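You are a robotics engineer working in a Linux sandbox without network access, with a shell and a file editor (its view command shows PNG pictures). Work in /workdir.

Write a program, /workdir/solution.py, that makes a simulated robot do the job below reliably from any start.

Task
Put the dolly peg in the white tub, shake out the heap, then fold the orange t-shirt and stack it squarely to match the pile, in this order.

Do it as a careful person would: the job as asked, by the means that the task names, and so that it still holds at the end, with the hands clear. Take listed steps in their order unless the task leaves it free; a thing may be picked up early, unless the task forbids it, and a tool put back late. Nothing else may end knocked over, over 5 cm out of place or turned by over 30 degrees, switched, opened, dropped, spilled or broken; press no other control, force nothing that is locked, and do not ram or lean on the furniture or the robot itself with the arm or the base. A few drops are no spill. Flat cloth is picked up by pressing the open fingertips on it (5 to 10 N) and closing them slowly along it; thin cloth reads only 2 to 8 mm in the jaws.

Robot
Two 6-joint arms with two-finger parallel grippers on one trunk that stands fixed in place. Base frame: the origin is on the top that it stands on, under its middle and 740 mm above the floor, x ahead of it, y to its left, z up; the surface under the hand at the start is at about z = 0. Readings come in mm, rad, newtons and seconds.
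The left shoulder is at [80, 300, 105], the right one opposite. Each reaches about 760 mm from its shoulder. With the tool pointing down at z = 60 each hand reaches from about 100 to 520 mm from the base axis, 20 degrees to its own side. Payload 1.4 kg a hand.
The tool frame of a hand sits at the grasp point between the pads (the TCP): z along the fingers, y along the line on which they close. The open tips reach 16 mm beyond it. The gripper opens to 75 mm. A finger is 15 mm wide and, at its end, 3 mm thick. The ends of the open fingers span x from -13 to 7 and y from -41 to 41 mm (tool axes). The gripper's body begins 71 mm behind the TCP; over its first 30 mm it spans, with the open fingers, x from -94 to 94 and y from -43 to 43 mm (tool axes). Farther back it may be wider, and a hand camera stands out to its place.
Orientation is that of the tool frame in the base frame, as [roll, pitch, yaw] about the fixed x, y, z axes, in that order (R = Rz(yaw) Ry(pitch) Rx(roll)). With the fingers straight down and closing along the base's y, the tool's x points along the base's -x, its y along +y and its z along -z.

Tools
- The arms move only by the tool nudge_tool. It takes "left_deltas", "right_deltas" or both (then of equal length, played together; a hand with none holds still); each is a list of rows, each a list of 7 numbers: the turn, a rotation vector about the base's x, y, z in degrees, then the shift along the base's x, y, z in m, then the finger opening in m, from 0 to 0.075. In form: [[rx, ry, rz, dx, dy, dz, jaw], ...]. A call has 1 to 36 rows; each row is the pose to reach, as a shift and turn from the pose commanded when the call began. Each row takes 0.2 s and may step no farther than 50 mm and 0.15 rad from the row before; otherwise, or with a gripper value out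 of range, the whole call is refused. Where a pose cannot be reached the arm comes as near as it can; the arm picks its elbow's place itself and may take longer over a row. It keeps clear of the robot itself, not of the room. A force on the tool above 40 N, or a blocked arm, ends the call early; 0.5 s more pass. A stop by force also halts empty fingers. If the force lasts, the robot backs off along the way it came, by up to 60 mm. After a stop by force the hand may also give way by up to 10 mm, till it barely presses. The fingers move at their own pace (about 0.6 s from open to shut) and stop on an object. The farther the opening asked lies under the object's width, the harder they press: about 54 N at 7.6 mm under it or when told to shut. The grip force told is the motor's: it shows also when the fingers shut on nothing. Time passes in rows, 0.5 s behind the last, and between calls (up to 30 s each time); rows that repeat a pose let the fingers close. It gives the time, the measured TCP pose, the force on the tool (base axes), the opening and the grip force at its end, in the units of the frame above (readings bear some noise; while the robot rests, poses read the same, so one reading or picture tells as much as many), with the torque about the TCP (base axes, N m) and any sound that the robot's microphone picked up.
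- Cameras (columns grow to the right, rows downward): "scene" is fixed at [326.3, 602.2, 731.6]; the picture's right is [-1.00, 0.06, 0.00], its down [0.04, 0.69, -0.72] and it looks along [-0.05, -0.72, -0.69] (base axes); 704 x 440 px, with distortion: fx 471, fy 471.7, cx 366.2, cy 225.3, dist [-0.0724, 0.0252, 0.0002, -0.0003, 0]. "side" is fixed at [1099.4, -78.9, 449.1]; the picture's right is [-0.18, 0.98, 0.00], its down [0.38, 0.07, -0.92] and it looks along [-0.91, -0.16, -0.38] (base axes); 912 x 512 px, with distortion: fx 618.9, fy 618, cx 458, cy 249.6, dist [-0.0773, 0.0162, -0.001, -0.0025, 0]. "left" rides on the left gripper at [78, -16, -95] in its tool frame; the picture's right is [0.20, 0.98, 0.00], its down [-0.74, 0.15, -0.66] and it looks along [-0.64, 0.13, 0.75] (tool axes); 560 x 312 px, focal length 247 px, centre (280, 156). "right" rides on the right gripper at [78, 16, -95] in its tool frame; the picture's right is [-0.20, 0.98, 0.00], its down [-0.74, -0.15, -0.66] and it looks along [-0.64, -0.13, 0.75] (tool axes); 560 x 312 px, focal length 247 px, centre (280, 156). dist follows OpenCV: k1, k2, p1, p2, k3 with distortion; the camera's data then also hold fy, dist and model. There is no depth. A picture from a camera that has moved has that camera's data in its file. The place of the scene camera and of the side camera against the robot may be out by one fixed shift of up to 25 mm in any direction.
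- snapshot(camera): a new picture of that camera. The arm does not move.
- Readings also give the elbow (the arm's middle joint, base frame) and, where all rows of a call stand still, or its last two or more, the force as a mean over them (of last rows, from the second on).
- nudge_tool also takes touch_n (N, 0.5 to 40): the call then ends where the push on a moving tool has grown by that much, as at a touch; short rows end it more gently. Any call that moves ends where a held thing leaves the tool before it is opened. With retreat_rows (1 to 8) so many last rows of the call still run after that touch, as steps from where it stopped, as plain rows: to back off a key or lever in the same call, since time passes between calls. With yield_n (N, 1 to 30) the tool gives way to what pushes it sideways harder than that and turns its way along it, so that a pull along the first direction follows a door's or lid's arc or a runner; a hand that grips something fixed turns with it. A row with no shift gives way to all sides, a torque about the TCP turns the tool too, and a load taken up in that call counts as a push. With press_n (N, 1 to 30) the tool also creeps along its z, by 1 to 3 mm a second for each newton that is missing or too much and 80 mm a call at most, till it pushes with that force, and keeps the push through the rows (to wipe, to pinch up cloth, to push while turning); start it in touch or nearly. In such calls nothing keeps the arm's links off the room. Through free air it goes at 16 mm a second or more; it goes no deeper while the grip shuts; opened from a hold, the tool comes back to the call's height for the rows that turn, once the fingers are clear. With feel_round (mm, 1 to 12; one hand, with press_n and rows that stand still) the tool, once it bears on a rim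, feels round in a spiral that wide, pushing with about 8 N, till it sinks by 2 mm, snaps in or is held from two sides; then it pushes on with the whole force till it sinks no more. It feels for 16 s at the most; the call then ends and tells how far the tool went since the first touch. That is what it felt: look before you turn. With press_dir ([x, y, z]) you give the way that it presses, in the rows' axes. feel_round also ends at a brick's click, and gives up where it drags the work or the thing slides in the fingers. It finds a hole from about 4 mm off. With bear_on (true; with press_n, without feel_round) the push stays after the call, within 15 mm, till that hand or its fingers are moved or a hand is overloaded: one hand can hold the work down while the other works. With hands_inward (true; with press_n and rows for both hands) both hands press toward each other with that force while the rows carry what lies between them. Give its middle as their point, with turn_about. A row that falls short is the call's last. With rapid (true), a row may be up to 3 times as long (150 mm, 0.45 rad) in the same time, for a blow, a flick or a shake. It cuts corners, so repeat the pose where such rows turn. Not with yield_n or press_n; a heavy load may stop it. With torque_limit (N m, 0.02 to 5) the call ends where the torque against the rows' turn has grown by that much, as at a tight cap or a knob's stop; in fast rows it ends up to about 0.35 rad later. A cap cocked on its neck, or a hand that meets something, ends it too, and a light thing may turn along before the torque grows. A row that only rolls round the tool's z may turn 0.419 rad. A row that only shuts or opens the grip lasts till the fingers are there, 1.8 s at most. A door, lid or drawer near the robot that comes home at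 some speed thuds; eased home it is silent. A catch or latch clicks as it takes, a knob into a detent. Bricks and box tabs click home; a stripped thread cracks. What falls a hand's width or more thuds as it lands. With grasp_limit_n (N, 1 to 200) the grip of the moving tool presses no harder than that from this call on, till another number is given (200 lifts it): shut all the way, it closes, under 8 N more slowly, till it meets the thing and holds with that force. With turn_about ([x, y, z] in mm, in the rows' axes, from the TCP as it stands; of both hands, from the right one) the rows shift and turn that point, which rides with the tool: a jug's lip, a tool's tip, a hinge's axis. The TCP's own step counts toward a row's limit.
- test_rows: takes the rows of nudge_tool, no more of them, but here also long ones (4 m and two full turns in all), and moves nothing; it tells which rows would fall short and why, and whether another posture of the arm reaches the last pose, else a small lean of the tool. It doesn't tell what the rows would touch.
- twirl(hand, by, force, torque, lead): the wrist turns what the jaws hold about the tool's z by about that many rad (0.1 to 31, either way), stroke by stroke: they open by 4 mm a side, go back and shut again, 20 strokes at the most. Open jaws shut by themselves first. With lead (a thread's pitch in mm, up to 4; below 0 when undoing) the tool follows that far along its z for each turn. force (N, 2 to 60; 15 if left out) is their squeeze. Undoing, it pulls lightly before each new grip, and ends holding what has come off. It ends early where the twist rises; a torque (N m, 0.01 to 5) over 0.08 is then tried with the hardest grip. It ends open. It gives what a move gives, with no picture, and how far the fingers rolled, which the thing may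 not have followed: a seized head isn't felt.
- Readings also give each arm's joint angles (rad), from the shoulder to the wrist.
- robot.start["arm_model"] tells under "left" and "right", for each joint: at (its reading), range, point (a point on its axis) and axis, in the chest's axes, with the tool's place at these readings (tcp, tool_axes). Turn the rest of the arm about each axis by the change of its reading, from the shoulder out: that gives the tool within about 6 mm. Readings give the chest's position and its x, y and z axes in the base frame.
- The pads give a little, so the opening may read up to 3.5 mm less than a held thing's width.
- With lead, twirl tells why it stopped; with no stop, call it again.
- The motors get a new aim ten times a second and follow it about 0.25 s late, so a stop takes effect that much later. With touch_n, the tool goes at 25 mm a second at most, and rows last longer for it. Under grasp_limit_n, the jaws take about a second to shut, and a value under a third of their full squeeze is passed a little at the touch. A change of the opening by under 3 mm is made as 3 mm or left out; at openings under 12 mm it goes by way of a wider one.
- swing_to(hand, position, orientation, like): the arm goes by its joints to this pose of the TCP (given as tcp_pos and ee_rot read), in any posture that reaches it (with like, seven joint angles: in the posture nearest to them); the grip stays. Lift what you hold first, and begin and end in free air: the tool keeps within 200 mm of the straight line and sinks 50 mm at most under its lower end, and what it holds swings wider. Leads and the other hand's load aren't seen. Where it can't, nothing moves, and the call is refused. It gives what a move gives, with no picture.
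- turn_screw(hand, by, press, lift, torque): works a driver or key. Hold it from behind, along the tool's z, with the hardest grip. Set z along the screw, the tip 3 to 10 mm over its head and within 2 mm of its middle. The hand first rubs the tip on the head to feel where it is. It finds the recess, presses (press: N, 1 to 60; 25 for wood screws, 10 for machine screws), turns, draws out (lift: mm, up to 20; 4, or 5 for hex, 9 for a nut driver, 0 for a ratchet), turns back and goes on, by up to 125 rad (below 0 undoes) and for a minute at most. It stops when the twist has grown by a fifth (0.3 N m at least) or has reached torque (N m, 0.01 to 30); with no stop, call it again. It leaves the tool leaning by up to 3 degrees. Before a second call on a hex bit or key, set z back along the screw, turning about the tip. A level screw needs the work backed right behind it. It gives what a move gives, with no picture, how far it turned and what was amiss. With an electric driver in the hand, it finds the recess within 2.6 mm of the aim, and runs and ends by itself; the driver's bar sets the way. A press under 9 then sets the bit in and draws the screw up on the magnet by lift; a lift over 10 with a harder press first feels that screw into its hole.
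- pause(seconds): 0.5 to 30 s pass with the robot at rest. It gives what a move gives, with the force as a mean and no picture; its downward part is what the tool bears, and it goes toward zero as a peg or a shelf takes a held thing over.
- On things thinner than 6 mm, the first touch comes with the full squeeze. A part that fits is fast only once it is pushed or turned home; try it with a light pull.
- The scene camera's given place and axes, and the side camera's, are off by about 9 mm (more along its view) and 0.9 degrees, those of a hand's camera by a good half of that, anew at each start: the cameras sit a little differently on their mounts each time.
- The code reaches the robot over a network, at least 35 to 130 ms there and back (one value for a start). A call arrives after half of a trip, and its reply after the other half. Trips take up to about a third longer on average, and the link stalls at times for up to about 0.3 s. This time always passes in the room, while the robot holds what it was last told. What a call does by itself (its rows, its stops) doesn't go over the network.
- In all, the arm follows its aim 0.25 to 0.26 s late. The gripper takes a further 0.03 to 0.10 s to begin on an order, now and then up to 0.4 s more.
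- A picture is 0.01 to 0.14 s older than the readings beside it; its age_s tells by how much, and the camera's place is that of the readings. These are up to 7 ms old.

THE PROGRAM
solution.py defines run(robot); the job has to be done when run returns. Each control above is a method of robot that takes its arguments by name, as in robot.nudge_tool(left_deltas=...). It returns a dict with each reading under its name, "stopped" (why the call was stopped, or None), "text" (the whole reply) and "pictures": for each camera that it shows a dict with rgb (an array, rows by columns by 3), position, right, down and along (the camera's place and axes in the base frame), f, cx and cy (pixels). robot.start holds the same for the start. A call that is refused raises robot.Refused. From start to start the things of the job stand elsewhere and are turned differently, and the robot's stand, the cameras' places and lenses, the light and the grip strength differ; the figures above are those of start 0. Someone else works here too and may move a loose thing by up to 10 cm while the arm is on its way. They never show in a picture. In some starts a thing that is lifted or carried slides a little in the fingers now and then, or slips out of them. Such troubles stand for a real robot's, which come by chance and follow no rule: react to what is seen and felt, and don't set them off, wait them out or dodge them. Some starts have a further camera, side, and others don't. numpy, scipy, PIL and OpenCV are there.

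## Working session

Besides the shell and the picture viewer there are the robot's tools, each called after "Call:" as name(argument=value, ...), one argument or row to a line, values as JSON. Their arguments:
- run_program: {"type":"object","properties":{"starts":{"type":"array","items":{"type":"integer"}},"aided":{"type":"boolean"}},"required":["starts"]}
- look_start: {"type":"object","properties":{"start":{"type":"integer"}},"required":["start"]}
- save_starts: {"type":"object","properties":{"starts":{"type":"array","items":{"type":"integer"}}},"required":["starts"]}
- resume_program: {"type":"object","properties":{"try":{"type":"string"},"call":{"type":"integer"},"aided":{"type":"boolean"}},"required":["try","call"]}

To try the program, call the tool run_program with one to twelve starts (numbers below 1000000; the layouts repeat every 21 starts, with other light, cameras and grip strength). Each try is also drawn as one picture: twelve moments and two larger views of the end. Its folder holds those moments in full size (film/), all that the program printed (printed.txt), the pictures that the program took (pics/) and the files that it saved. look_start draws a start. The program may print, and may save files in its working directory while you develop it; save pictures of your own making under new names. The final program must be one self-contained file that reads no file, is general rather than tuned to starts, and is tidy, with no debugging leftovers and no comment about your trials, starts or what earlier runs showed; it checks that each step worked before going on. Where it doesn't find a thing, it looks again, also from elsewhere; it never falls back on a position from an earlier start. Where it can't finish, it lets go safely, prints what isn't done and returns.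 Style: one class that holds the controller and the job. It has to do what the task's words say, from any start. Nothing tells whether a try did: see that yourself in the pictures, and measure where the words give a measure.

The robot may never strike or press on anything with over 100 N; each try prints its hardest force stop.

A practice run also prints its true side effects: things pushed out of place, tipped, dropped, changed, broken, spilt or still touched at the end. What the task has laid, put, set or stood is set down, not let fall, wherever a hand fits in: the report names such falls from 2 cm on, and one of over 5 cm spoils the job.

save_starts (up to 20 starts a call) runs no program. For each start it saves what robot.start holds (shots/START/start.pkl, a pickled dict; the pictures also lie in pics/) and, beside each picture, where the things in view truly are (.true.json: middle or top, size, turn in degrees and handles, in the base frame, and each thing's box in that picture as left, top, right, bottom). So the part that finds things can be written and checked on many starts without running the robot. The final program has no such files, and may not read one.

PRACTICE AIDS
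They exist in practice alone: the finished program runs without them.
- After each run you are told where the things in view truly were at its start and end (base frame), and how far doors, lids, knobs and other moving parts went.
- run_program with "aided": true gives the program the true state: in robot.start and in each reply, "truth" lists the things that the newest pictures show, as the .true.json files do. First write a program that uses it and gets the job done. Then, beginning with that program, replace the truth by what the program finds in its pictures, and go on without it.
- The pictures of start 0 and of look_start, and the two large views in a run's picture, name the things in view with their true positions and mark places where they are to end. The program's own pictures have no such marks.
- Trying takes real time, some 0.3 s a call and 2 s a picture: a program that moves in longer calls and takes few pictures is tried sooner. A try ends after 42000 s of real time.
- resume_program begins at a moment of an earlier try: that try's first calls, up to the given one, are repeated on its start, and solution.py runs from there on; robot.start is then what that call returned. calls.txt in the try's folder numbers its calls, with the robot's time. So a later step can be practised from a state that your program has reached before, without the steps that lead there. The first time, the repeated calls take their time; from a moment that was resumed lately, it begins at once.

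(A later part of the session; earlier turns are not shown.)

```bash
cd /workdir; cat src/70_fold.py src/80_pile.py src/90_job.py
```

```text
    # ---- Folding ----

    def measure(self, outline):
        """The frame of a shirt that lies with its neck far: the hem's middle, the axes (left, ahead), the outline in them."""
        points, turn = outline.astype(float), 0.0
        for _ in range(3):
            axes = np.array([self.unit(turn + PI / 2), self.unit(turn)])
            u, v = axes @ points.T
            collar = np.mean([points[(v + 0.15 * side * u).argmax()] for side in (1, -1)], 0)
            band = (v > v.min() + 60) & (v < v.min() + 160)
            if band.sum() < 20:
                raise Mishap('the shirt does not lie as it should')
            middle = (u[band].min() + u[band].max()) / 2
            sides = [np.median(u[band & side]) for side in (u > middle, u < middle)]
            turn = self.heading(collar - np.array([np.mean(sides), v.min() + 110]) @ axes)
        hem = np.median(np.append(v[(v < v.min() + 60) & (abs(u - middle) < 70)], v.min()))
        return {'origin': np.array([np.mean(sides), hem]) @ axes, 'axes': axes,
                'width': sides[0] - sides[1], 'length': collar @ axes[1] - hem}

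    def side(self, outline, out):
        """The middle of the straight side of an outline to which out leads, and the direction square to that side."""
        left = out[::-1] * [-1, 1]
        u, v = outline @ left, outline @ out
        stations = np.linspace(u.min(), u.max(), 24)[3:-3]
        reach = np.array([v[abs(u - s) < 4].max() for s in stations])
        slope = np.median((reach[9:] - reach[:9]) / (stations[9:] - stations[:9]))
        middle = stations.mean() * left + np.median(reach - slope * (stations - stations.mean())) * out
        return middle, (out - slope * left) / np.hypot(1, slope)

    @staticmethod
    def crossing(outline, point, along):
        """Where a line enters and leaves an outline; the end to which it leads comes first."""
        v = ((outline - point) @ along)[abs((outline - point) @ (along[::-1] * [-1, 1])) < 3]
        if len(v) < 2:
            raise Mishap('the shirt does not lie as it should')
        return point + v.max() * along, point + v.min() * along

    def take_line(self, ends, axes, opening, inward):
        """Takes the ends (for the left hand, for the right) of a line across the shirt; gives the distance of the hands."""
        out = (ends[0] - ends[1]) / np.linalg.norm(ends[0] - ends[1])
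        self.pinch({h: self.spot(end, SIDE[h] * out, -inward * SIDE[h] * out, axes[h], 8.0) for h, end in zip(HANDS, ends)}, opening)
        return np.linalg.norm(self.fingertips('left') - self.fingertips('right'))

    def tuck_left(self, outline):
        """Hangs the shirt from the line of its first fold and lays it across the table on the short flap, neck to the left."""
        shirt = self.measure(outline)
        left, ahead = shirt['axes']
        ends = self.crossing(outline, shirt['origin'] + 99 * left, ahead)
        span = self.take_line(ends, self.facing(0.0, self.heading(ahead) - PI / 2, True), 42.0, 24.0)
        span = self.hang(370, span - 10, True)
        way = ((585, 375), (620, 335), (540, 220), (452, 120), (378, 55), (324, 28), (280, 8))
        self.carry(self.course([self.pair(x, z, span, 128.0) for x, z in way], self.facing(0.3, 0.0, True)))
        self.release(30.0)

    def tuck_right(self, outline):
        """Lifts the line of the second fold until the flap beyond it hangs, and lays it back on that flap."""
        middle, near = self.side(outline, self.unit(PI))
        turn = self.heading(-near)
        ends = self.crossing(outline, middle - 198 * near, self.unit(turn + PI / 2))
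        axes = self.facing(0.25, turn)
        span = self.take_line(ends, axes, 42.0, 24.0)
        held = np.mean([self.fingertips(h)[:2] for h in HANDS], 0)
        way = ((50, 85), (120, 150), (180, 150), (150, 90), (95, 48), (45, 24), (12, 8))
        self.carry(self.course([self.pair((held + d * near)[0], z, span + 6, (held + d * near)[1], turn) for d, z in way],
                               axes), step=35)
        self.release(30.0)

    def astride(self, collar):
        """Tools that hold the two sides of a strip whose collar has a heading, the left hand on the far side."""
        return {'left': self.tool(collar - self.P['tl'], 0.25), 'right': self.tool(collar + PI - self.P['tr'], 0.25)}

    def pleat(self, outline, length):
        """Lifts the strip at a length from its collar, draws the hem's end after it, and lays it back on that end."""
        middle, near = self.side(outline, self.unit(PI))
        collar = near[::-1] * [1, -1]
        ends = self.crossing(outline, middle + (((outline - middle) @ collar).max() - length) * collar, -near)
        turn = self.heading(collar)
        span = self.take_line(ends, self.astride(turn), *self.P['t3'])
        held = np.mean([self.fingertips(h)[:2] for h in HANDS], 0)
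        way = np.array([(45, 75), (105, 135), (135, 135), (105, 80), (58, 44)]) * self.P['size']
        way = [(*(held + d * collar), z) for d, z in (*way, (self.P['end'], 12))]
        self.carry(self.course([self.pair(x, z, span + 6, y, turn - PI) for x, y, z in way], self.astride(turn)), step=30)
        self.release(34.0)

    def lay_on(self, outline, pile):
        """Takes the folded shirt by the corners of its fold and draws it, low, up onto the pile."""
        near = self.side(outline, self.unit(PI))[1]
        fold, turn, collar = near[::-1] * [-1, 1], pile['along'], self.unit(pile['along'])
        axes, (opening, inward) = self.astride(self.heading(-fold)), self.P['t4']
        self.pinch({h: self.spot(tip, fold - SIDE[h] * near, 17 * SIDE[h] * near - inward * fold, axes[h])
                    for h, tip in zip(HANDS, self.corners(outline, fold))}, opening)
        left, right = (self.fingertips(h)[:2] for h in HANDS)
        span, z = np.linalg.norm(left - right) + 4, self.P['low']
        x, y = (left + right) / 2
        way = [self.pair(x, z + 8, span, y - 10, turn - PI)]
        for part, height in ((0.7, z + 8), (0.0, z), (-0.6, z), (-1.0, PILE + 10)):
            x, y = pile['centre'] + part * (pile['length'] / 2 - inward - 8) * collar
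            way.append(self.pair(x, height, span, y, turn - PI))
        self.carry(self.course(way, self.astride(turn)), step=22, hold=1)
        self.settle(HANDS)
        self.release(34.0, {h: 14 * SIDE[h] * self.unit(turn - PI / 2) - 8 * collar for h in HANDS})

    # ---- The pile ----

    def find_pile(self, views, known=None):
        """The pile, with the heading of its collar: near to that of a known one, else away from the star on its top."""
        known = known or {'colours': ['blue'], 'height': PILE, 'along': None}
        collar = known['along']
        for outline in self.outlines(self.chart(views, known['colours'], known['height'] - 8), 15000):
            pile = self.box(outline)
            if 200 < pile['length'] < 320 and 165 < pile['width'] < 270:
                inside = cv2.fillConvexPoly(np.zeros(GRID, np.uint8), np.int32((cv2.convexHull(outline) - ORIGIN) / CELL), 1)
                star = np.argwhere((self.chart(views, ['white'], PILE) > 0.5) & (cv2.erode(inside, np.ones((15, 15))) > 0))
                if collar is None and len(star) > 50:
                    collar = self.heading(pile['centre'] - ORIGIN - CELL * star.mean(0)[::-1])
                if collar is not None:
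                    return {**known, **pile, 'along': collar + self.wrap(4 * (pile['along'] - collar)) / 4}
        return None

    def astray(self, thing, centre, along):
        """Roughly how far the edges of a thing lie from those at a pose."""
        return np.hypot(np.linalg.norm(thing['centre'] - centre), 90 * self.wrap(thing['along'] - along))

    def plan_stroke(self, pile, centre, along, pushed):
        """The first of a few straight strokes that take the pile to a pose: hand, start, end, the fingers' heading.

        A stroke drags on the top or pushes on a side; the pile follows the fingertip like a trailer.
        Points in the plane are complex numbers here.
        """
        rng, half = np.random.default_rng(0), np.array([pile['length'], pile['width']]) / 2
        ring = np.exp(2j * PI * np.arange(24) / 24)
        ring = half[0] * np.clip(1.42 * ring.real, -1, 1) + 1j * half[1] * np.clip(1.42 * ring.imag, -1, 1)
        far = self.astray(pile, centre, along)
        longest, weights = min(22, 5 + far / 4), (0.15, 0.2, 0.25, 0.3, 1.0) if far > 150 and not pushed else (0.5, 0.5, 1.0)
        hands = HANDS if pushed else HANDS[1:]
        bases = np.array([[BASE_X + 1j * SIDE[h] * BASE_Y] for h in hands])

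        def crowded(points, room):
            return np.maximum(room - self.headroom(np.stack([points.real, points.imag, 0 * points.real], -1), 0), 0)

        def rate(plans):
            middle, turn, cost, strokes = complex(*pile['centre']), np.full(len(plans), pile['along']), 0, []
            for (a, b, c, d), weight in zip(plans.transpose(1, 2, 0), weights):
                collar = np.exp(1j * turn)
                if pushed:
                    a, b = np.array([a, b]) / np.maximum(abs(a), abs(b))
                    inward = -collar * np.where(abs(a) > abs(b), a, 1j * b)
                    grip = a * (half[0] - 28) + 1j * b * (half[1] - 28) - 28 * inward / collar
                    step, tip = 0.45 * longest * (1 + d) * inward * np.exp(0.2j * c), middle + grip * collar
                    start, finger = tip - STANDOFF * inward, inward * np.exp(1j * np.angle((tip - bases) / inward).clip(-1.4, 1.4))
                    cost += crowded(start[:, None], 40)
                else:
                    grip, step = a * (half[0] - 48) + 1j * b * (half[1] - 38), longest * (c + 1j * d)
                    start = tip = middle + grip * collar
                    finger = (tip - bases) / abs(tip - bases)
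                    cost += 3 * np.maximum(abs(a), abs(b)) ** 4 + 4 * np.maximum((step / finger[0]).real, 0)
                reach = np.max([abs(p - 130 * finger - bases) + 130 for p in (start, tip + 5 * step)], 0)
                strokes.append((reach, start, tip + 5 * step, np.angle(finger)))
                over = reach.min(0) - REACH
                cost += 20 * (len(strokes) == 1) * np.maximum(2 - abs(step), 0)
                cost += 5 * np.maximum(over, 0) + np.maximum(over + 50, 0) * (0.2 * (not pushed) + abs(step) / 60) + 0.1 * abs(step)
                for _ in range(5):
                    arm = grip * np.exp(1j * turn)
                    swing = (arm.conj() * step).imag / (GYRATION ** 2 + abs(arm) ** 2)
                    middle, turn = middle + step - 1j * swing * arm, turn + swing
                    cost += 3 * crowded(middle[:, None] + np.exp(1j * turn)[:, None] * ring, 20)
                cost += 3 * pushed * np.maximum(middle.real - centre[0] - 5, 0)
                twist = self.wrap(turn - along)
                cost += weight * np.hypot(abs(middle - complex(*centre)), 90 * twist) + 100 * pushed * twist ** 2
            return cost, strokes[0]

        best = rng.uniform(-1, 1, (1000, len(weights), 4))
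        for spread in 0.5 * 0.92 ** np.arange(36):
            plans = np.r_[best, best[rng.integers(len(best), size=400)] + rng.normal(0, spread, (400, *best[0].shape))].clip(-1, 1)
            cost, first = rate(plans)
            best = plans[np.argsort(cost)[:20]]
        reach, start, end, headings = (part[..., cost.argmin()] for part in first)
        return hands[reach.argmin()], *(np.array([p.real, p.imag]) for p in (start, end)), headings[reach.argmin()]

    def set_down(self, hand, spot, axes, height, force):
        """Presses shut fingertips on what lies at a height; gives the posture in which they touch it."""
        high, low, near, on = (self.posture(hand, np.append(spot, height + z), axes, ahead=TIP, floor=20.0) for z in (110, 40, 12, 0))
        self.travel({HANDS[hand == 'left']: PARK})
        self.move({hand: [high, low]}, {hand: 0.0}, step=90, hold=1)
        self.move({hand: [near, on, on + self.load(hand, on, -force * UP)]}, step=16, hold=1)
        if abs(self.tips(hand)[2] - height) > 14:
            raise Mishap('the fingers have come down on something else')
        return on

    def drag(self, pile, hand, start, end, heading):
        """Drags the pile by its top, where only steep fingers hold."""
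        axes, height = self.euler('ZYZ', heading, PI / 2 + 1.1, -1.9 * SIDE[hand]), pile['height'] - 4
        force = PRESS * np.append(0.5 * self.unit(self.heading(end - start)), -1)
        way = [self.posture(hand, np.append(p, height), axes, ahead=TIP, floor=20.0) for p in np.linspace(start, end, 4)]
        self.set_down(hand, start, axes, height, PRESS)
        self.move({hand: [q + self.load(hand, q, force) for q in way]}, step=14, hold=1)
        self.move({hand: [way[-1], self.shifted({hand: 25 * UP}, {hand: way[-1]})[hand]]})

    def shove(self, pile, hand, start, end, heading):
        """Pushes the side of the lowest shirt, in short moves that each make up for what the one before has missed.

        Pushing outward, the fingertips keep just off the table, where they would jam; sideways they slide on it.
        """
        length, ahead = np.linalg.norm(end - start), self.unit(self.heading(end - start))
        wanted = self.euler('ZYZ', heading, PI / 2 + 1.1, np.copysign(1.8, np.sin(self.heading(ahead) - heading)))
        contact, base = start + STANDOFF * ahead, np.array([BASE_X, SIDE[hand] * BASE_Y])
        far = max(contact, end, key=lambda p: np.linalg.norm(p - base))
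        sideways = np.linalg.norm(far - base) > 580 and ahead @ self.unit(self.heading(far - base)) < 0.68
        self.blocks['pile'] = {**pile, 'centre': pile['centre'] + far - contact}
        try:
            axes = self.forward(hand, self.posture(hand, np.append(far, 6.0), wanted, ahead=TIP, floor=20.0))[1]
        finally:
            del self.blocks['pile']
        ground = {hand: self.set_down(hand, start, axes, 0.0, 6.0)}
        miss, level = np.zeros(3), self.tips(hand)[2]
        self.move(self.shifted({hand: (level + (-8 if sideways else 24)) * UP}, ground))
        for distance in np.r_[10, 22, np.linspace(36, length, 2 + int((length - 36) / 22))]:
            shift = np.append(distance * ahead, level + (-8 if sideways else np.interp(distance, [10, 36], [20, 12])))
            self.move(self.shifted({hand: shift + miss}, ground), step=12)
            off = np.append(start, 0) + shift - self.tips(hand)
            off[2] = min(off[2] + 11, 0) if sideways else off[2]
            miss = np.clip(miss + 0.8 * off, -20, 20)
        self.move(self.shifted({hand: np.append(-25 * ahead, 30)}))

    def next_stop(self, pile, home):
        """Where to push the pile next: past the tub, then along its far side, where the hands still reach, then home."""
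        corner = self.blocks['tub']['centre'] + [160, 235]
        (x, y), (home_x, home_y) = pile['centre'], home['centre']
        if x < corner[0] - 25 and y > corner[1] - 70:
            return np.array([corner[0], max(corner[1], -30.0)]), 1.75
        if y > home_y + 30:
            return np.array([min(home_x - 10, corner[0] + 25), home_y]), np.clip(home['along'], 1.6, 1.9)
        return home['centre'], home['along']

    def look_at_pile(self, pile):
        return self.search('pile', lambda views: self.find_pile(views, pile), pile['centre'])

    def move_pile(self, pile, goal, pushed):
        """Brings the pile to the pose of a goal, stroke by stroke; gives it as it is seen there."""
        del self.blocks['pile']
        off = np.inf
        for _ in range(16):
            before, off = off, self.astray(pile, goal['centre'], goal['along'])
            if off < 24 or before - 3 < off < 40:
                break
            stop = self.next_stop(pile, goal) if pushed else (goal['centre'], goal['along'])
            try:
                (self.shove if pushed else self.drag)(pile, *self.plan_stroke(pile, *stop, pushed))
            except Mishap:
                pass
            self.withdraw()
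            self.travel({'left': PARK})
            pile = self.look_at_pile(pile)
        self.blocks['pile'] = pile
        return pile

    # ---- The job ----

    def attempt(self, step, *arguments):
        """Does a step on the shirt's outline; after a mishap, lets go, looks anew and grasps a little deeper."""
        for depth in (0.0, 7.0, 12.0):
            self.depth = depth
            try:
                return step(self.cloth(self.survey()), *arguments)
            except Mishap:
                self.put_down()
        raise Mishap('the shirt keeps escaping the fingers')

    def fold(self, pile):
        """Folds both sides of the flat shirt under, and then its lower half."""
        self.attempt(self.tuck_left)
        self.attempt(self.tuck_right)
        self.attempt(self.pleat, pile['length'] + 10)

    def stack(self, home):
        """Brings the pile within reach of both hands, draws the folded shirt onto it and pushes it back."""
        outline = self.cloth(self.survey())
        middle, near = self.side(outline, self.unit(PI))
        packet = self.blocks['shirt'] = {**self.box(outline), 'height': 15.0}
        fold = near[::-1] * [-1, 1]
        beside = packet['centre'] + (((outline - packet['centre']) @ fold).max() + home['length'] / 2 + 26) * fold
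        pile = self.move_pile(home, {'centre': beside, 'along': self.heading(-fold)}, False)
        del self.blocks['shirt']
        self.attempt(self.lay_on, pile)
        self.survey()
        pile = self.look_at_pile({**pile, 'colours': ['blue', 'orange'], 'height': PILE + 14})
        self.move_pile(pile, home, True)
```

```bash
cd /workdir; cat dev/base.py dev/full.py dev/sv.py dev/last.sh dev/ed.py; cat queue.txt; ls dev backup runs
```

```text
"""development wrapper: builds Job from src/, logs, stores state for resuming"""
import sys,glob,os,time,pickle,copy
sys.path.insert(0,'/workdir/dev')
SRC=''.join(open(f).read() for f in sorted(glob.glob('/workdir/src/*.py')))
exec(compile(SRC,'job','exec'))
np.set_printoptions(precision=2,suppress=True,linewidth=200)
def I(v): return '('+','.join(str(int(round(float(a)))) for a in v)+')'
def V(*a): return np.array(a,float)
def startno(): return int(os.getcwd().split('start')[-1].split('_')[0])
def P(f): return pickle.load(open(f,'rb'))
class Tap:
    """counts and logs the robot's calls"""
    def __init__(s,robot,job): s.r=robot; s.job=job; s.start=robot.start; s.Refused=robot.Refused
    def __getattr__(s,name):
        def call(**kw):
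            j=s.job; r=getattr(s.r,name)(**kw); j.n+=1; j.truth=r.get('truth') or j.truth
            if name!='nudge_tool': j.store()
            if name=='snapshot':
                c=kw['camera']; pic=dict(r['pictures'][c]); cv2.imwrite(f'p{j.n:03d}_{c}.png',pic['rgb'][...,::-1])
                pic.update(balance=j.balance.get(c),arms=[j.balls(h,j.joints(h)) for h in HANDS],cam=c,truth=r.get('truth'),error=copy.deepcopy(j.error),reading={h:j.reading(h) for h in HANDS},jaw={h:j.width(h) for h in HANDS}); pickle.dump(pic,open(f'p{j.n:03d}_{c}.pkl','wb'))
            elif name!='nudge_tool': j.log(f'[{j.n}] {name}',r['text'][:200].replace('\n',' '))
            return r
        return call
class Dev(Job):
    SKIP=('robot','state','out','t0','hist','truth')
    def __init__(s,robot,resume=None):
        s.n=0; s.truth=robot.start.get('truth'); s.t0=time.time(); s.out=open('log.txt','w',buffering=1); s.hist={}; s.fresh=False
        Job.__init__(s,Tap(robot,s))
        if resume:
            s.__dict__.update(P(f'/workdir/runs/{resume[0]}/st{resume[1]:03d}.pkl'))
            s.n=resume[1]
    def store(s):
        d={k:v for k,v in s.__dict__.items() if k not in s.SKIP and k!='SKIP'}; pickle.dump(d,open(f'st{s.n:03d}.pkl','wb'))
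    def log(s,*a): print(*a,file=s.out)
    def send(s,commands,jaws,**o):
        try: Job.send(s,commands,jaws,**o)
        finally: s.note(commands); s.store()
    def note(s,commands):
        r=s.state; f=sys._getframe(2); names=[]
        while f and len(names)<2:
            if f.f_code.co_name not in('move','<dictcomp>','run','g','carry'): names.append(f.f_code.co_name)
            if f.f_code.co_name=='run': break
            f=f.f_back
        txt=f"[{s.n}] {'<'.join(names)} t={r['time_s']:.0f}/{time.time()-s.t0:.0f} {r['stopped'] or ''}"
        for h in commands: txt+=f" |{h[0]} {I(s.tips(h) if 'shove' in names or 'set_down' in names else s.place(h))} e{I(s.place(h)-s.aim(h)[0])} F{I(r[h+'_contact_force'])} w={r[h+'_grip_width']}"
        s.log(txt)
        for l in r['text'].split('\n'):
            if not l.startswith(('left_','right_','time_s','chest','left joints','right joints')): s.log('     >',l)
        with open('dyn.pkl','ab') as o: pickle.dump((s.n,{h:(s.command[h],s.reading(h),r[h+'_contact_force'],r[h+'_wrist_torque'],s.lead[h]) for h in commands}),o)
    def refind(s,h,spot,z):
        t=spot['tip'].copy()
        try: Job.refind(s,h,spot,z)
        finally: s.log('    refind',h,I(t),I(spot['tip']-t))
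    def tell(s,what=''):
        T={}
        for c in ('scene','side'):
            s.snap(c); T.update({t['name']:t for t in s.truth or []})
        s.log('TRUE',what,*[f"{n.split()[1]} {I(t['centre'][:2])} {t['yaw']:.0f}" for n,t in T.items() if n.startswith('folded')],*[f"orange {' '.join(map(I,t['corners']))} neck {I(t['neck'])}" for n,t in T.items() if n.startswith('orange')])
    def drag(s,*a): s.stroke(*a,Job.drag)
    def shove(s,*a): s.stroke(*a,Job.shove)
    def set_down(s,h,*a):
        r=Job.set_down(s,h,*a); s.log('FELT',I(s.tips(h))); return r
    def stroke(s,p,h,a,b,hd,pushed):
        s.log('STROKE',h,'pile',I(p['centre']),round(np.degrees(p['along'])),I([p['length'],p['width']]),'at',I(a),'by',I(b-a),'heading',round(np.degrees(hd)))
        try: pushed(s,p,h,a,b,hd)
        except Mishap as e: s.log('FAILED',e); print(s.n,e); raise
        finally: s.withdraw(); s.travel({'left':PARK}); s.tell()
    def put_down(s): s.log('MISHAP',sys.exc_info()[1]); print(s.n,sys.exc_info()[1]); Job.put_down(s)
    def watch(s,*names):
        for name in names:
            def g(*a,name=name,f=getattr(s,name),**k):
                try: return f(*a,**k)
                finally: s.log('    after',name); s.snap('scene'); s.shirt()
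            setattr(s,name,g); s.SKIP=s.SKIP+(name,)
    def snap(s,*cams):
        for c in cams:
            try: s.robot.snapshot(camera=c)
            except s.robot.Refused: pass
    def shirt(s):
        for t in (s.truth or []):
            if t['name'].startswith('orange'): s.log('    own',*map(I,t['own_corners']),'neck',I(t['neck']),'open',t['lies_open'],'top',t['top_z'],'box',*map(I,t['corners'])); return t
def offline(run,call=None):
    j=Job.__new__(Job); f=sorted(glob.glob(f'/workdir/runs/{run}/st*.pkl'))[-1] if call is None else f'/workdir/runs/{run}/st{call:03d}.pkl'
    j.__dict__.update(P(f)); j.log=print; return j
def asview(f):
    p=P(f); h=p['cam']; return {'hand':h,'rgb':cv2.GaussianBlur(p['rgb'].astype(np.float32),(0,0),0.7)*np.float32(p.get('balance',1)),'reading':p['reading'][h],'shut':p['jaw'][h]<1,'truth':p['truth'],'arms':p.get('arms',[])}
def variant():
    """takes the next entry of /workdir/queue.txt"""
    import fcntl
    with open('/workdir/queue.txt','r+') as f:
        fcntl.flock(f,fcntl.LOCK_EX); l=f.read().strip().split('\n'); f.seek(0); f.truncate(); f.write('\n'.join(l[1:])+'\n')
    print(l[0]); return eval('dict('+l[0]+')')
import sys,traceback; sys.path.insert(0,'/workdir/dev')
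from base import *
DEFAULT=dict(t3=(42,20),t4=(40,13),tl=0.75,tr=1.25,size=1.0,end=0,low=60)
class D(Dev):
    def lay_on(s,o,p):
        s.log('LAY',I(p['centre']),round(np.degrees(p['along']))); Job.lay_on(s,o,p); s.tell('laid')
    def release(s,*a,**k):
        s.log('RELEASE',s.n,sys._getframe(1).f_code.co_name); s.snap('scene'); Job.release(s,*a,**k)
    def hang(s,*a):
        r=Job.hang(s,*a); s.log('HUNG',s.n,sys._getframe(1).f_code.co_name,round(r)); return r
    def survey(s):
        if time.time()-s.t0>s.P.get('cap',4300): raise RuntimeError('dev time')
        v=Job.survey(s); s.log('LOOK',s.n,sys._getframe(1).f_code.co_name); s.snap('side'); s.shirt(); return v
    def measure(s,o):
        m=Job.measure(s,o); s.log('MEASURE',I(m['origin']),m['axes'][1],I([m['width'],m['length'],cv2.contourArea(o)])); return m
def run(robot):
    j=D(robot); j.P=dict(DEFAULT); j.P.update(variant()); j.log('P',j.P)
    try:
        j.calibrate(); j.put_peg_in_tub(); home=j.look_at_pile(j.search('pile',j.find_pile,V(700,-200))); j.home=j.blocks['pile']=home; j.log('HOME',I(home['centre']),round(np.degrees(home['along'])),I([home['length'],home['width']]))
        j.flatten(); j.fold(home)
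        j.stack(home); j.tell('end')
    except Exception as e: print(j.n,repr(e)); j.log(traceback.format_exc()); j.snap('scene','side')
    j.store()
"""sv.py run:call ... : fused survey (4 views ending at or before call) with outline"""
import sys; sys.path.insert(0,'/workdir/dev')
from show import *
def views(run,call=999,n=6):
    fs=[f for f in sorted(glob.glob(f'/workdir/runs/{run}/p*.pkl')) if int(f.split('/')[-1][1:4])<=call and f.endswith(('left.pkl','right.pkl'))]
    return [asview(f) for f in fs[-n:]]
def fused(j,vs,z=5):
    r,c=np.indices(GRID); x,y=ORIGIN[0]+CELL*c,ORIGIN[1]+CELL*r; tot=np.zeros(GRID+(3,)); W=np.zeros(GRID)
    for v in vs:
        e=j.eye(v)[0]; im=j.from_above(v,np.where(j.hidden(v)[...,None],np.nan,v['rgb']),z); w=np.isfinite(im[...,0])/((x-e[0])**2+(y-e[1])**2+e[2]**2)**6*1e30
        tot+=np.nan_to_num(im)*w[...,None]; W+=w
    return tot/np.maximum(W,1e-30)[...,None]
if __name__=='__main__':
    ims=[]; k=float(os.environ.get('S',1)); X=eval(os.environ.get('X','(60,720)')); Y=eval(os.environ.get('Y','(-340,400)'))
    for a in sys.argv[1:]:
        run,call,n=(a.split(':')+['',''])[:3]; j=offline(run); vs=views(run,int(call or 999),int(n or 6))
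        try: o=j.cloth(vs); hem=j.find_hem(o) or []
        except RuntimeError: o=np.zeros((1,2)); hem=[]
        ims.append(disp(fused(j,vs),X,Y,k,vs[-1]['truth'],hem,[o] if os.environ.get('O') else []))
    montage(ims,'/workdir/view/a.png',min(len(ims),max(1,1650//ims[0].shape[1])),None,sys.argv[1:])
#!/bin/bash
# last.sh [first call]: logs of the newest batch
cd /workdir; date +%T; n=$(ls runs | tail -1 | cut -c1-3)
for r in runs/${RUN:-$n}_*${K}; do echo "== $r"; awk -v a=${1:-0} '/^\[[0-9]+\]/{n=substr($1,2)+0} n>=a' $r/log.txt | grep -E -e "${G:-.}" | cut -c1-${W:-170}; tail -n 6 $r/printed.txt | cut -c1-200; done
def sub(f,a,b):
    f=f if f.startswith(('/','dev','sol')) else '/workdir/src/'+[g for g in sorted(__import__('os').listdir('/workdir/src')) if g.startswith(f)][0]
    s=open(f).read(); assert s.count(a)==1,(f,s.count(a),a); open(f,'w').write(s.replace(a,b))
def method(f,name,text):
    """replaces (or appends) a method"""
    import re,os
    f='/workdir/src/'+[g for g in sorted(os.listdir('/workdir/src')) if g.startswith(f)][0]
    s=open(f).read(); m=re.search(r'(    @staticmethod\n)?    def '+name+r'\(.*?(?=\n    (def |@|# -)|\Z)',s,re.S)
    text=text.strip('\n')+'\n' if text else ''
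    s=s[:m.start()]+text+s[m.end()+(0 if text else 1):] if m else s+'\n'+text
    open(f,'w').write(s)

backup:
src_ctx10

dev:
__pycache__
base.py
cal.pkl
cal.py
cal2.py
cal3.py
col.py
coll.py
cov.py
design.py
design2.py
dr.py
dry.py
dyn.py
ed.py
full.py
kin.py
lab.py
last.sh
lib.py
looks.py
mock.py
montage.py
orth.py
ov.py
plan.py
show.py
sides.py
sv.py
touch.py
trk.py

runs:
003_start0
004_start0
005_start0
005_start1
005_start2
005_start4
006_start0
006_start1
006_start2
006_start4
007_start2
008_start2
009_start2
010_start19
010_start2
010_start7
010_start8
011_start1
011_start19
011_start2
011_start7
012_start2
012_start3
013_start1
013_start16
013_start17
013_start3
013_start5
014_start0
014_start1
014_start17
014_start2
014_start3
014_start4
015_start0
015_start1
015_start17
015_start2
015_start3
015_start4
016_start1
017_start1
018_start1
019_start1
020_start1
021_start1
022_start1
023_start0
023_start1
023_start12
023_start2
023_start4
023_start5
024_start1
025_start0
025_start1
025_start12
025_start17
025_start2
025_start4
025_start5
025_start7
026_start0
026_start1
026_start11
026_start17
026_start2
026_start5
026_start7
026_start9
027_start0
027_start13
027_start16
027_start2
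027_start20
027_start3
027_start5
027_start9
028_start0
028_start2
028_start21
028_start23
028_start30
028_start42
028_start44
028_start51
028_start63
028_start65
028_start72
028_start9
029_start0
029_start2
029_start21
029_start23
029_start42
029_start44
029_start63
029_start65
030_start0
030_start10
030_start2
030_start5
030_start7
030_start9
031_start0
031_start13
031_start20
031_start3
031_start5
031_start9
032_start1
033_start0
033_start1
033_start11
033_start13
033_start17
033_start2
033_start4
033_start5
033_start7
033_start9
034_start1
034_start11
034_start12
034_start15
034_start16
034_start17
034_start18
034_start22
034_start25
034_start32
034_start4
034_start9
035_start0
035_start10
035_start13
035_start14
035_start19
035_start2
035_start20
035_start3
035_start5
035_start6
035_start7
035_start8
036_start13
036_start16
036_start20
036_start27
036_start29
036_start3
036_start37
036_start41
036_start6
036_start8
037_start13
037_start16
037_start20
037_start21
037_start23
037_start28
037_start3
037_start8
038_start0
038_start13
038_start16
038_start17
038_start20
038_start23
038_start28
038_start3
038_start8
038_start9
039_start0
039_start13
039_start16
039_start21
039_start24
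039_start3
039_start34
039_start8
040_start13
040_start21
040_start24
040_start3
040_start34
040_start8
041_start13
041_start21
041_start3
041_start34
041_start55
041_start8
```

```bash
cd /workdir; cp dev/full.py solution.py; python3 - <<'E'
L=['size=1.0']*6+['size=1.15']*3+['size=0.9']*3
open('queue.txt','w').write('\n'.join(L)+'\n')
E
cat queue.txt; cat dev/show.py dev/montage.py; df -h /workdir | tail -1; du -sh runs
```

```text
size=1.0
size=1.0
size=1.0
size=1.0
size=1.0
size=1.0
size=1.15
size=1.15
size=1.15
size=0.9
size=0.9
size=0.9
"""show.py z x0,x1 y0,y1 scale files... : rectified views (x up, y left) with truth"""
import sys; sys.path.insert(0,'/workdir/dev')
from base import *
from montage import montage
def disp(im,x=(0,998),y=(-420,418),k=1,truth=None,marks=(),lines=()):
    im=np.nan_to_num(im); im=np.uint8(np.clip(im if im.ndim==3 else np.dstack([im*255]*3),0,255))
    im=im[int((y[0]+420)/2):int((y[1]+420)/2)+1,int(x[0]/2):int(x[1]/2)+1].transpose(1,0,2)[::-1,::-1,::-1]
    im=cv2.resize(im,None,fx=k,fy=k,interpolation=cv2.INTER_CUBIC).copy()
    px=lambda p:(int(((y[1]-p[1])/2+.5)*k),int(((x[1]-p[0])/2+.5)*k))
    for X in range(0,1000,100):
        cv2.putText(im,str(X),(1,px((X,0))[1]+4),0,0.33,(255,255,0),1)
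        for Y in range(-400,401,100): cv2.drawMarker(im,px((X,Y)),(255,255,255),0,4,1)
    for Y in range(-400,401,100): cv2.putText(im,str(Y),(px((0,Y))[0]-10,im.shape[0]-3),0,0.33,(255,255,0),1)
    for t in truth or []:
        if 'own_corners' in t:
            for c in t['own_corners']+[t['neck']]: cv2.circle(im,px(c),3,(255,0,255),1)
        elif 'centre' in t and t['centre'][2]>-10:
            R=Job.euler('ZYX',np.radians(t['yaw']),0,0)[:2,:2]; c=np.array([[1,1],[1,-1],[-1,-1],[-1,1]])*np.array(t['size'][:2])/2@R.T+t['centre'][:2]
            cv2.polylines(im,[np.array([px(p) for p in c])],True,(0,0,255),1)
    for m in marks: cv2.drawMarker(im,px(m),(255,0,0),1,9,2)
    for l in lines: cv2.polylines(im,[np.array([px(p) for p in l])],True,(255,0,0),1)
    return im
def draw(f,z,x,y,k):
    j=offline(f.split('/')[-2]); v=asview(f)
    return disp(j.from_above(v,v['rgb'],z),x,y,k,v['truth'])
if __name__=='__main__':
    a=sys.argv; ims=[draw(f,float(a[1]),eval(a[2]),eval(a[3]),float(a[4])) for f in a[5:]]
    montage(ims,'/workdir/view/a.png',min(len(ims),max(1,1650//ims[0].shape[1])),None,[f[-24:-4] for f in a[5:]])
import sys, cv2, numpy as np
def montage(paths, out, cols=3, w=None, labels=None):
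    ims=[]
    for i,p in enumerate(paths):
        im=cv2.imread(p) if isinstance(p,str) else p.copy()
        if im is None: im=np.zeros((100,160,3),np.uint8)
        if w: im=cv2.resize(im,(w,int(im.shape[0]*w/im.shape[1])),interpolation=cv2.INTER_AREA if w<im.shape[1] else cv2.INTER_CUBIC)
        lab=labels[i] if labels else (p[-40:] if isinstance(p,str) else str(i))
        cv2.putText(im,lab,(4,14),0,0.45,(0,0,0),3); cv2.putText(im,lab,(4,14),0,0.45,(255,255,0),1)
        ims.append(im)
    H=max(i.shape[0] for i in ims); W=max(i.shape[1] for i in ims)
    rows=(len(ims)+cols-1)//cols
    M=np.zeros((rows*H,cols*W,3),np.uint8)
    for i,im in enumerate(ims):
        r,c=divmod(i,cols); M[r*H:r*H+im.shape[0],c*W:c*W+im.shape[1]]=im
    cv2.imwrite(out,M)
if __name__=='__main__':
    montage(sys.argv[4:],sys.argv[1],int(sys.argv[2]),int(sys.argv[3]) or None)
/dev/vda        252G  7.8G   74G  10% /
5.6G	runs
```

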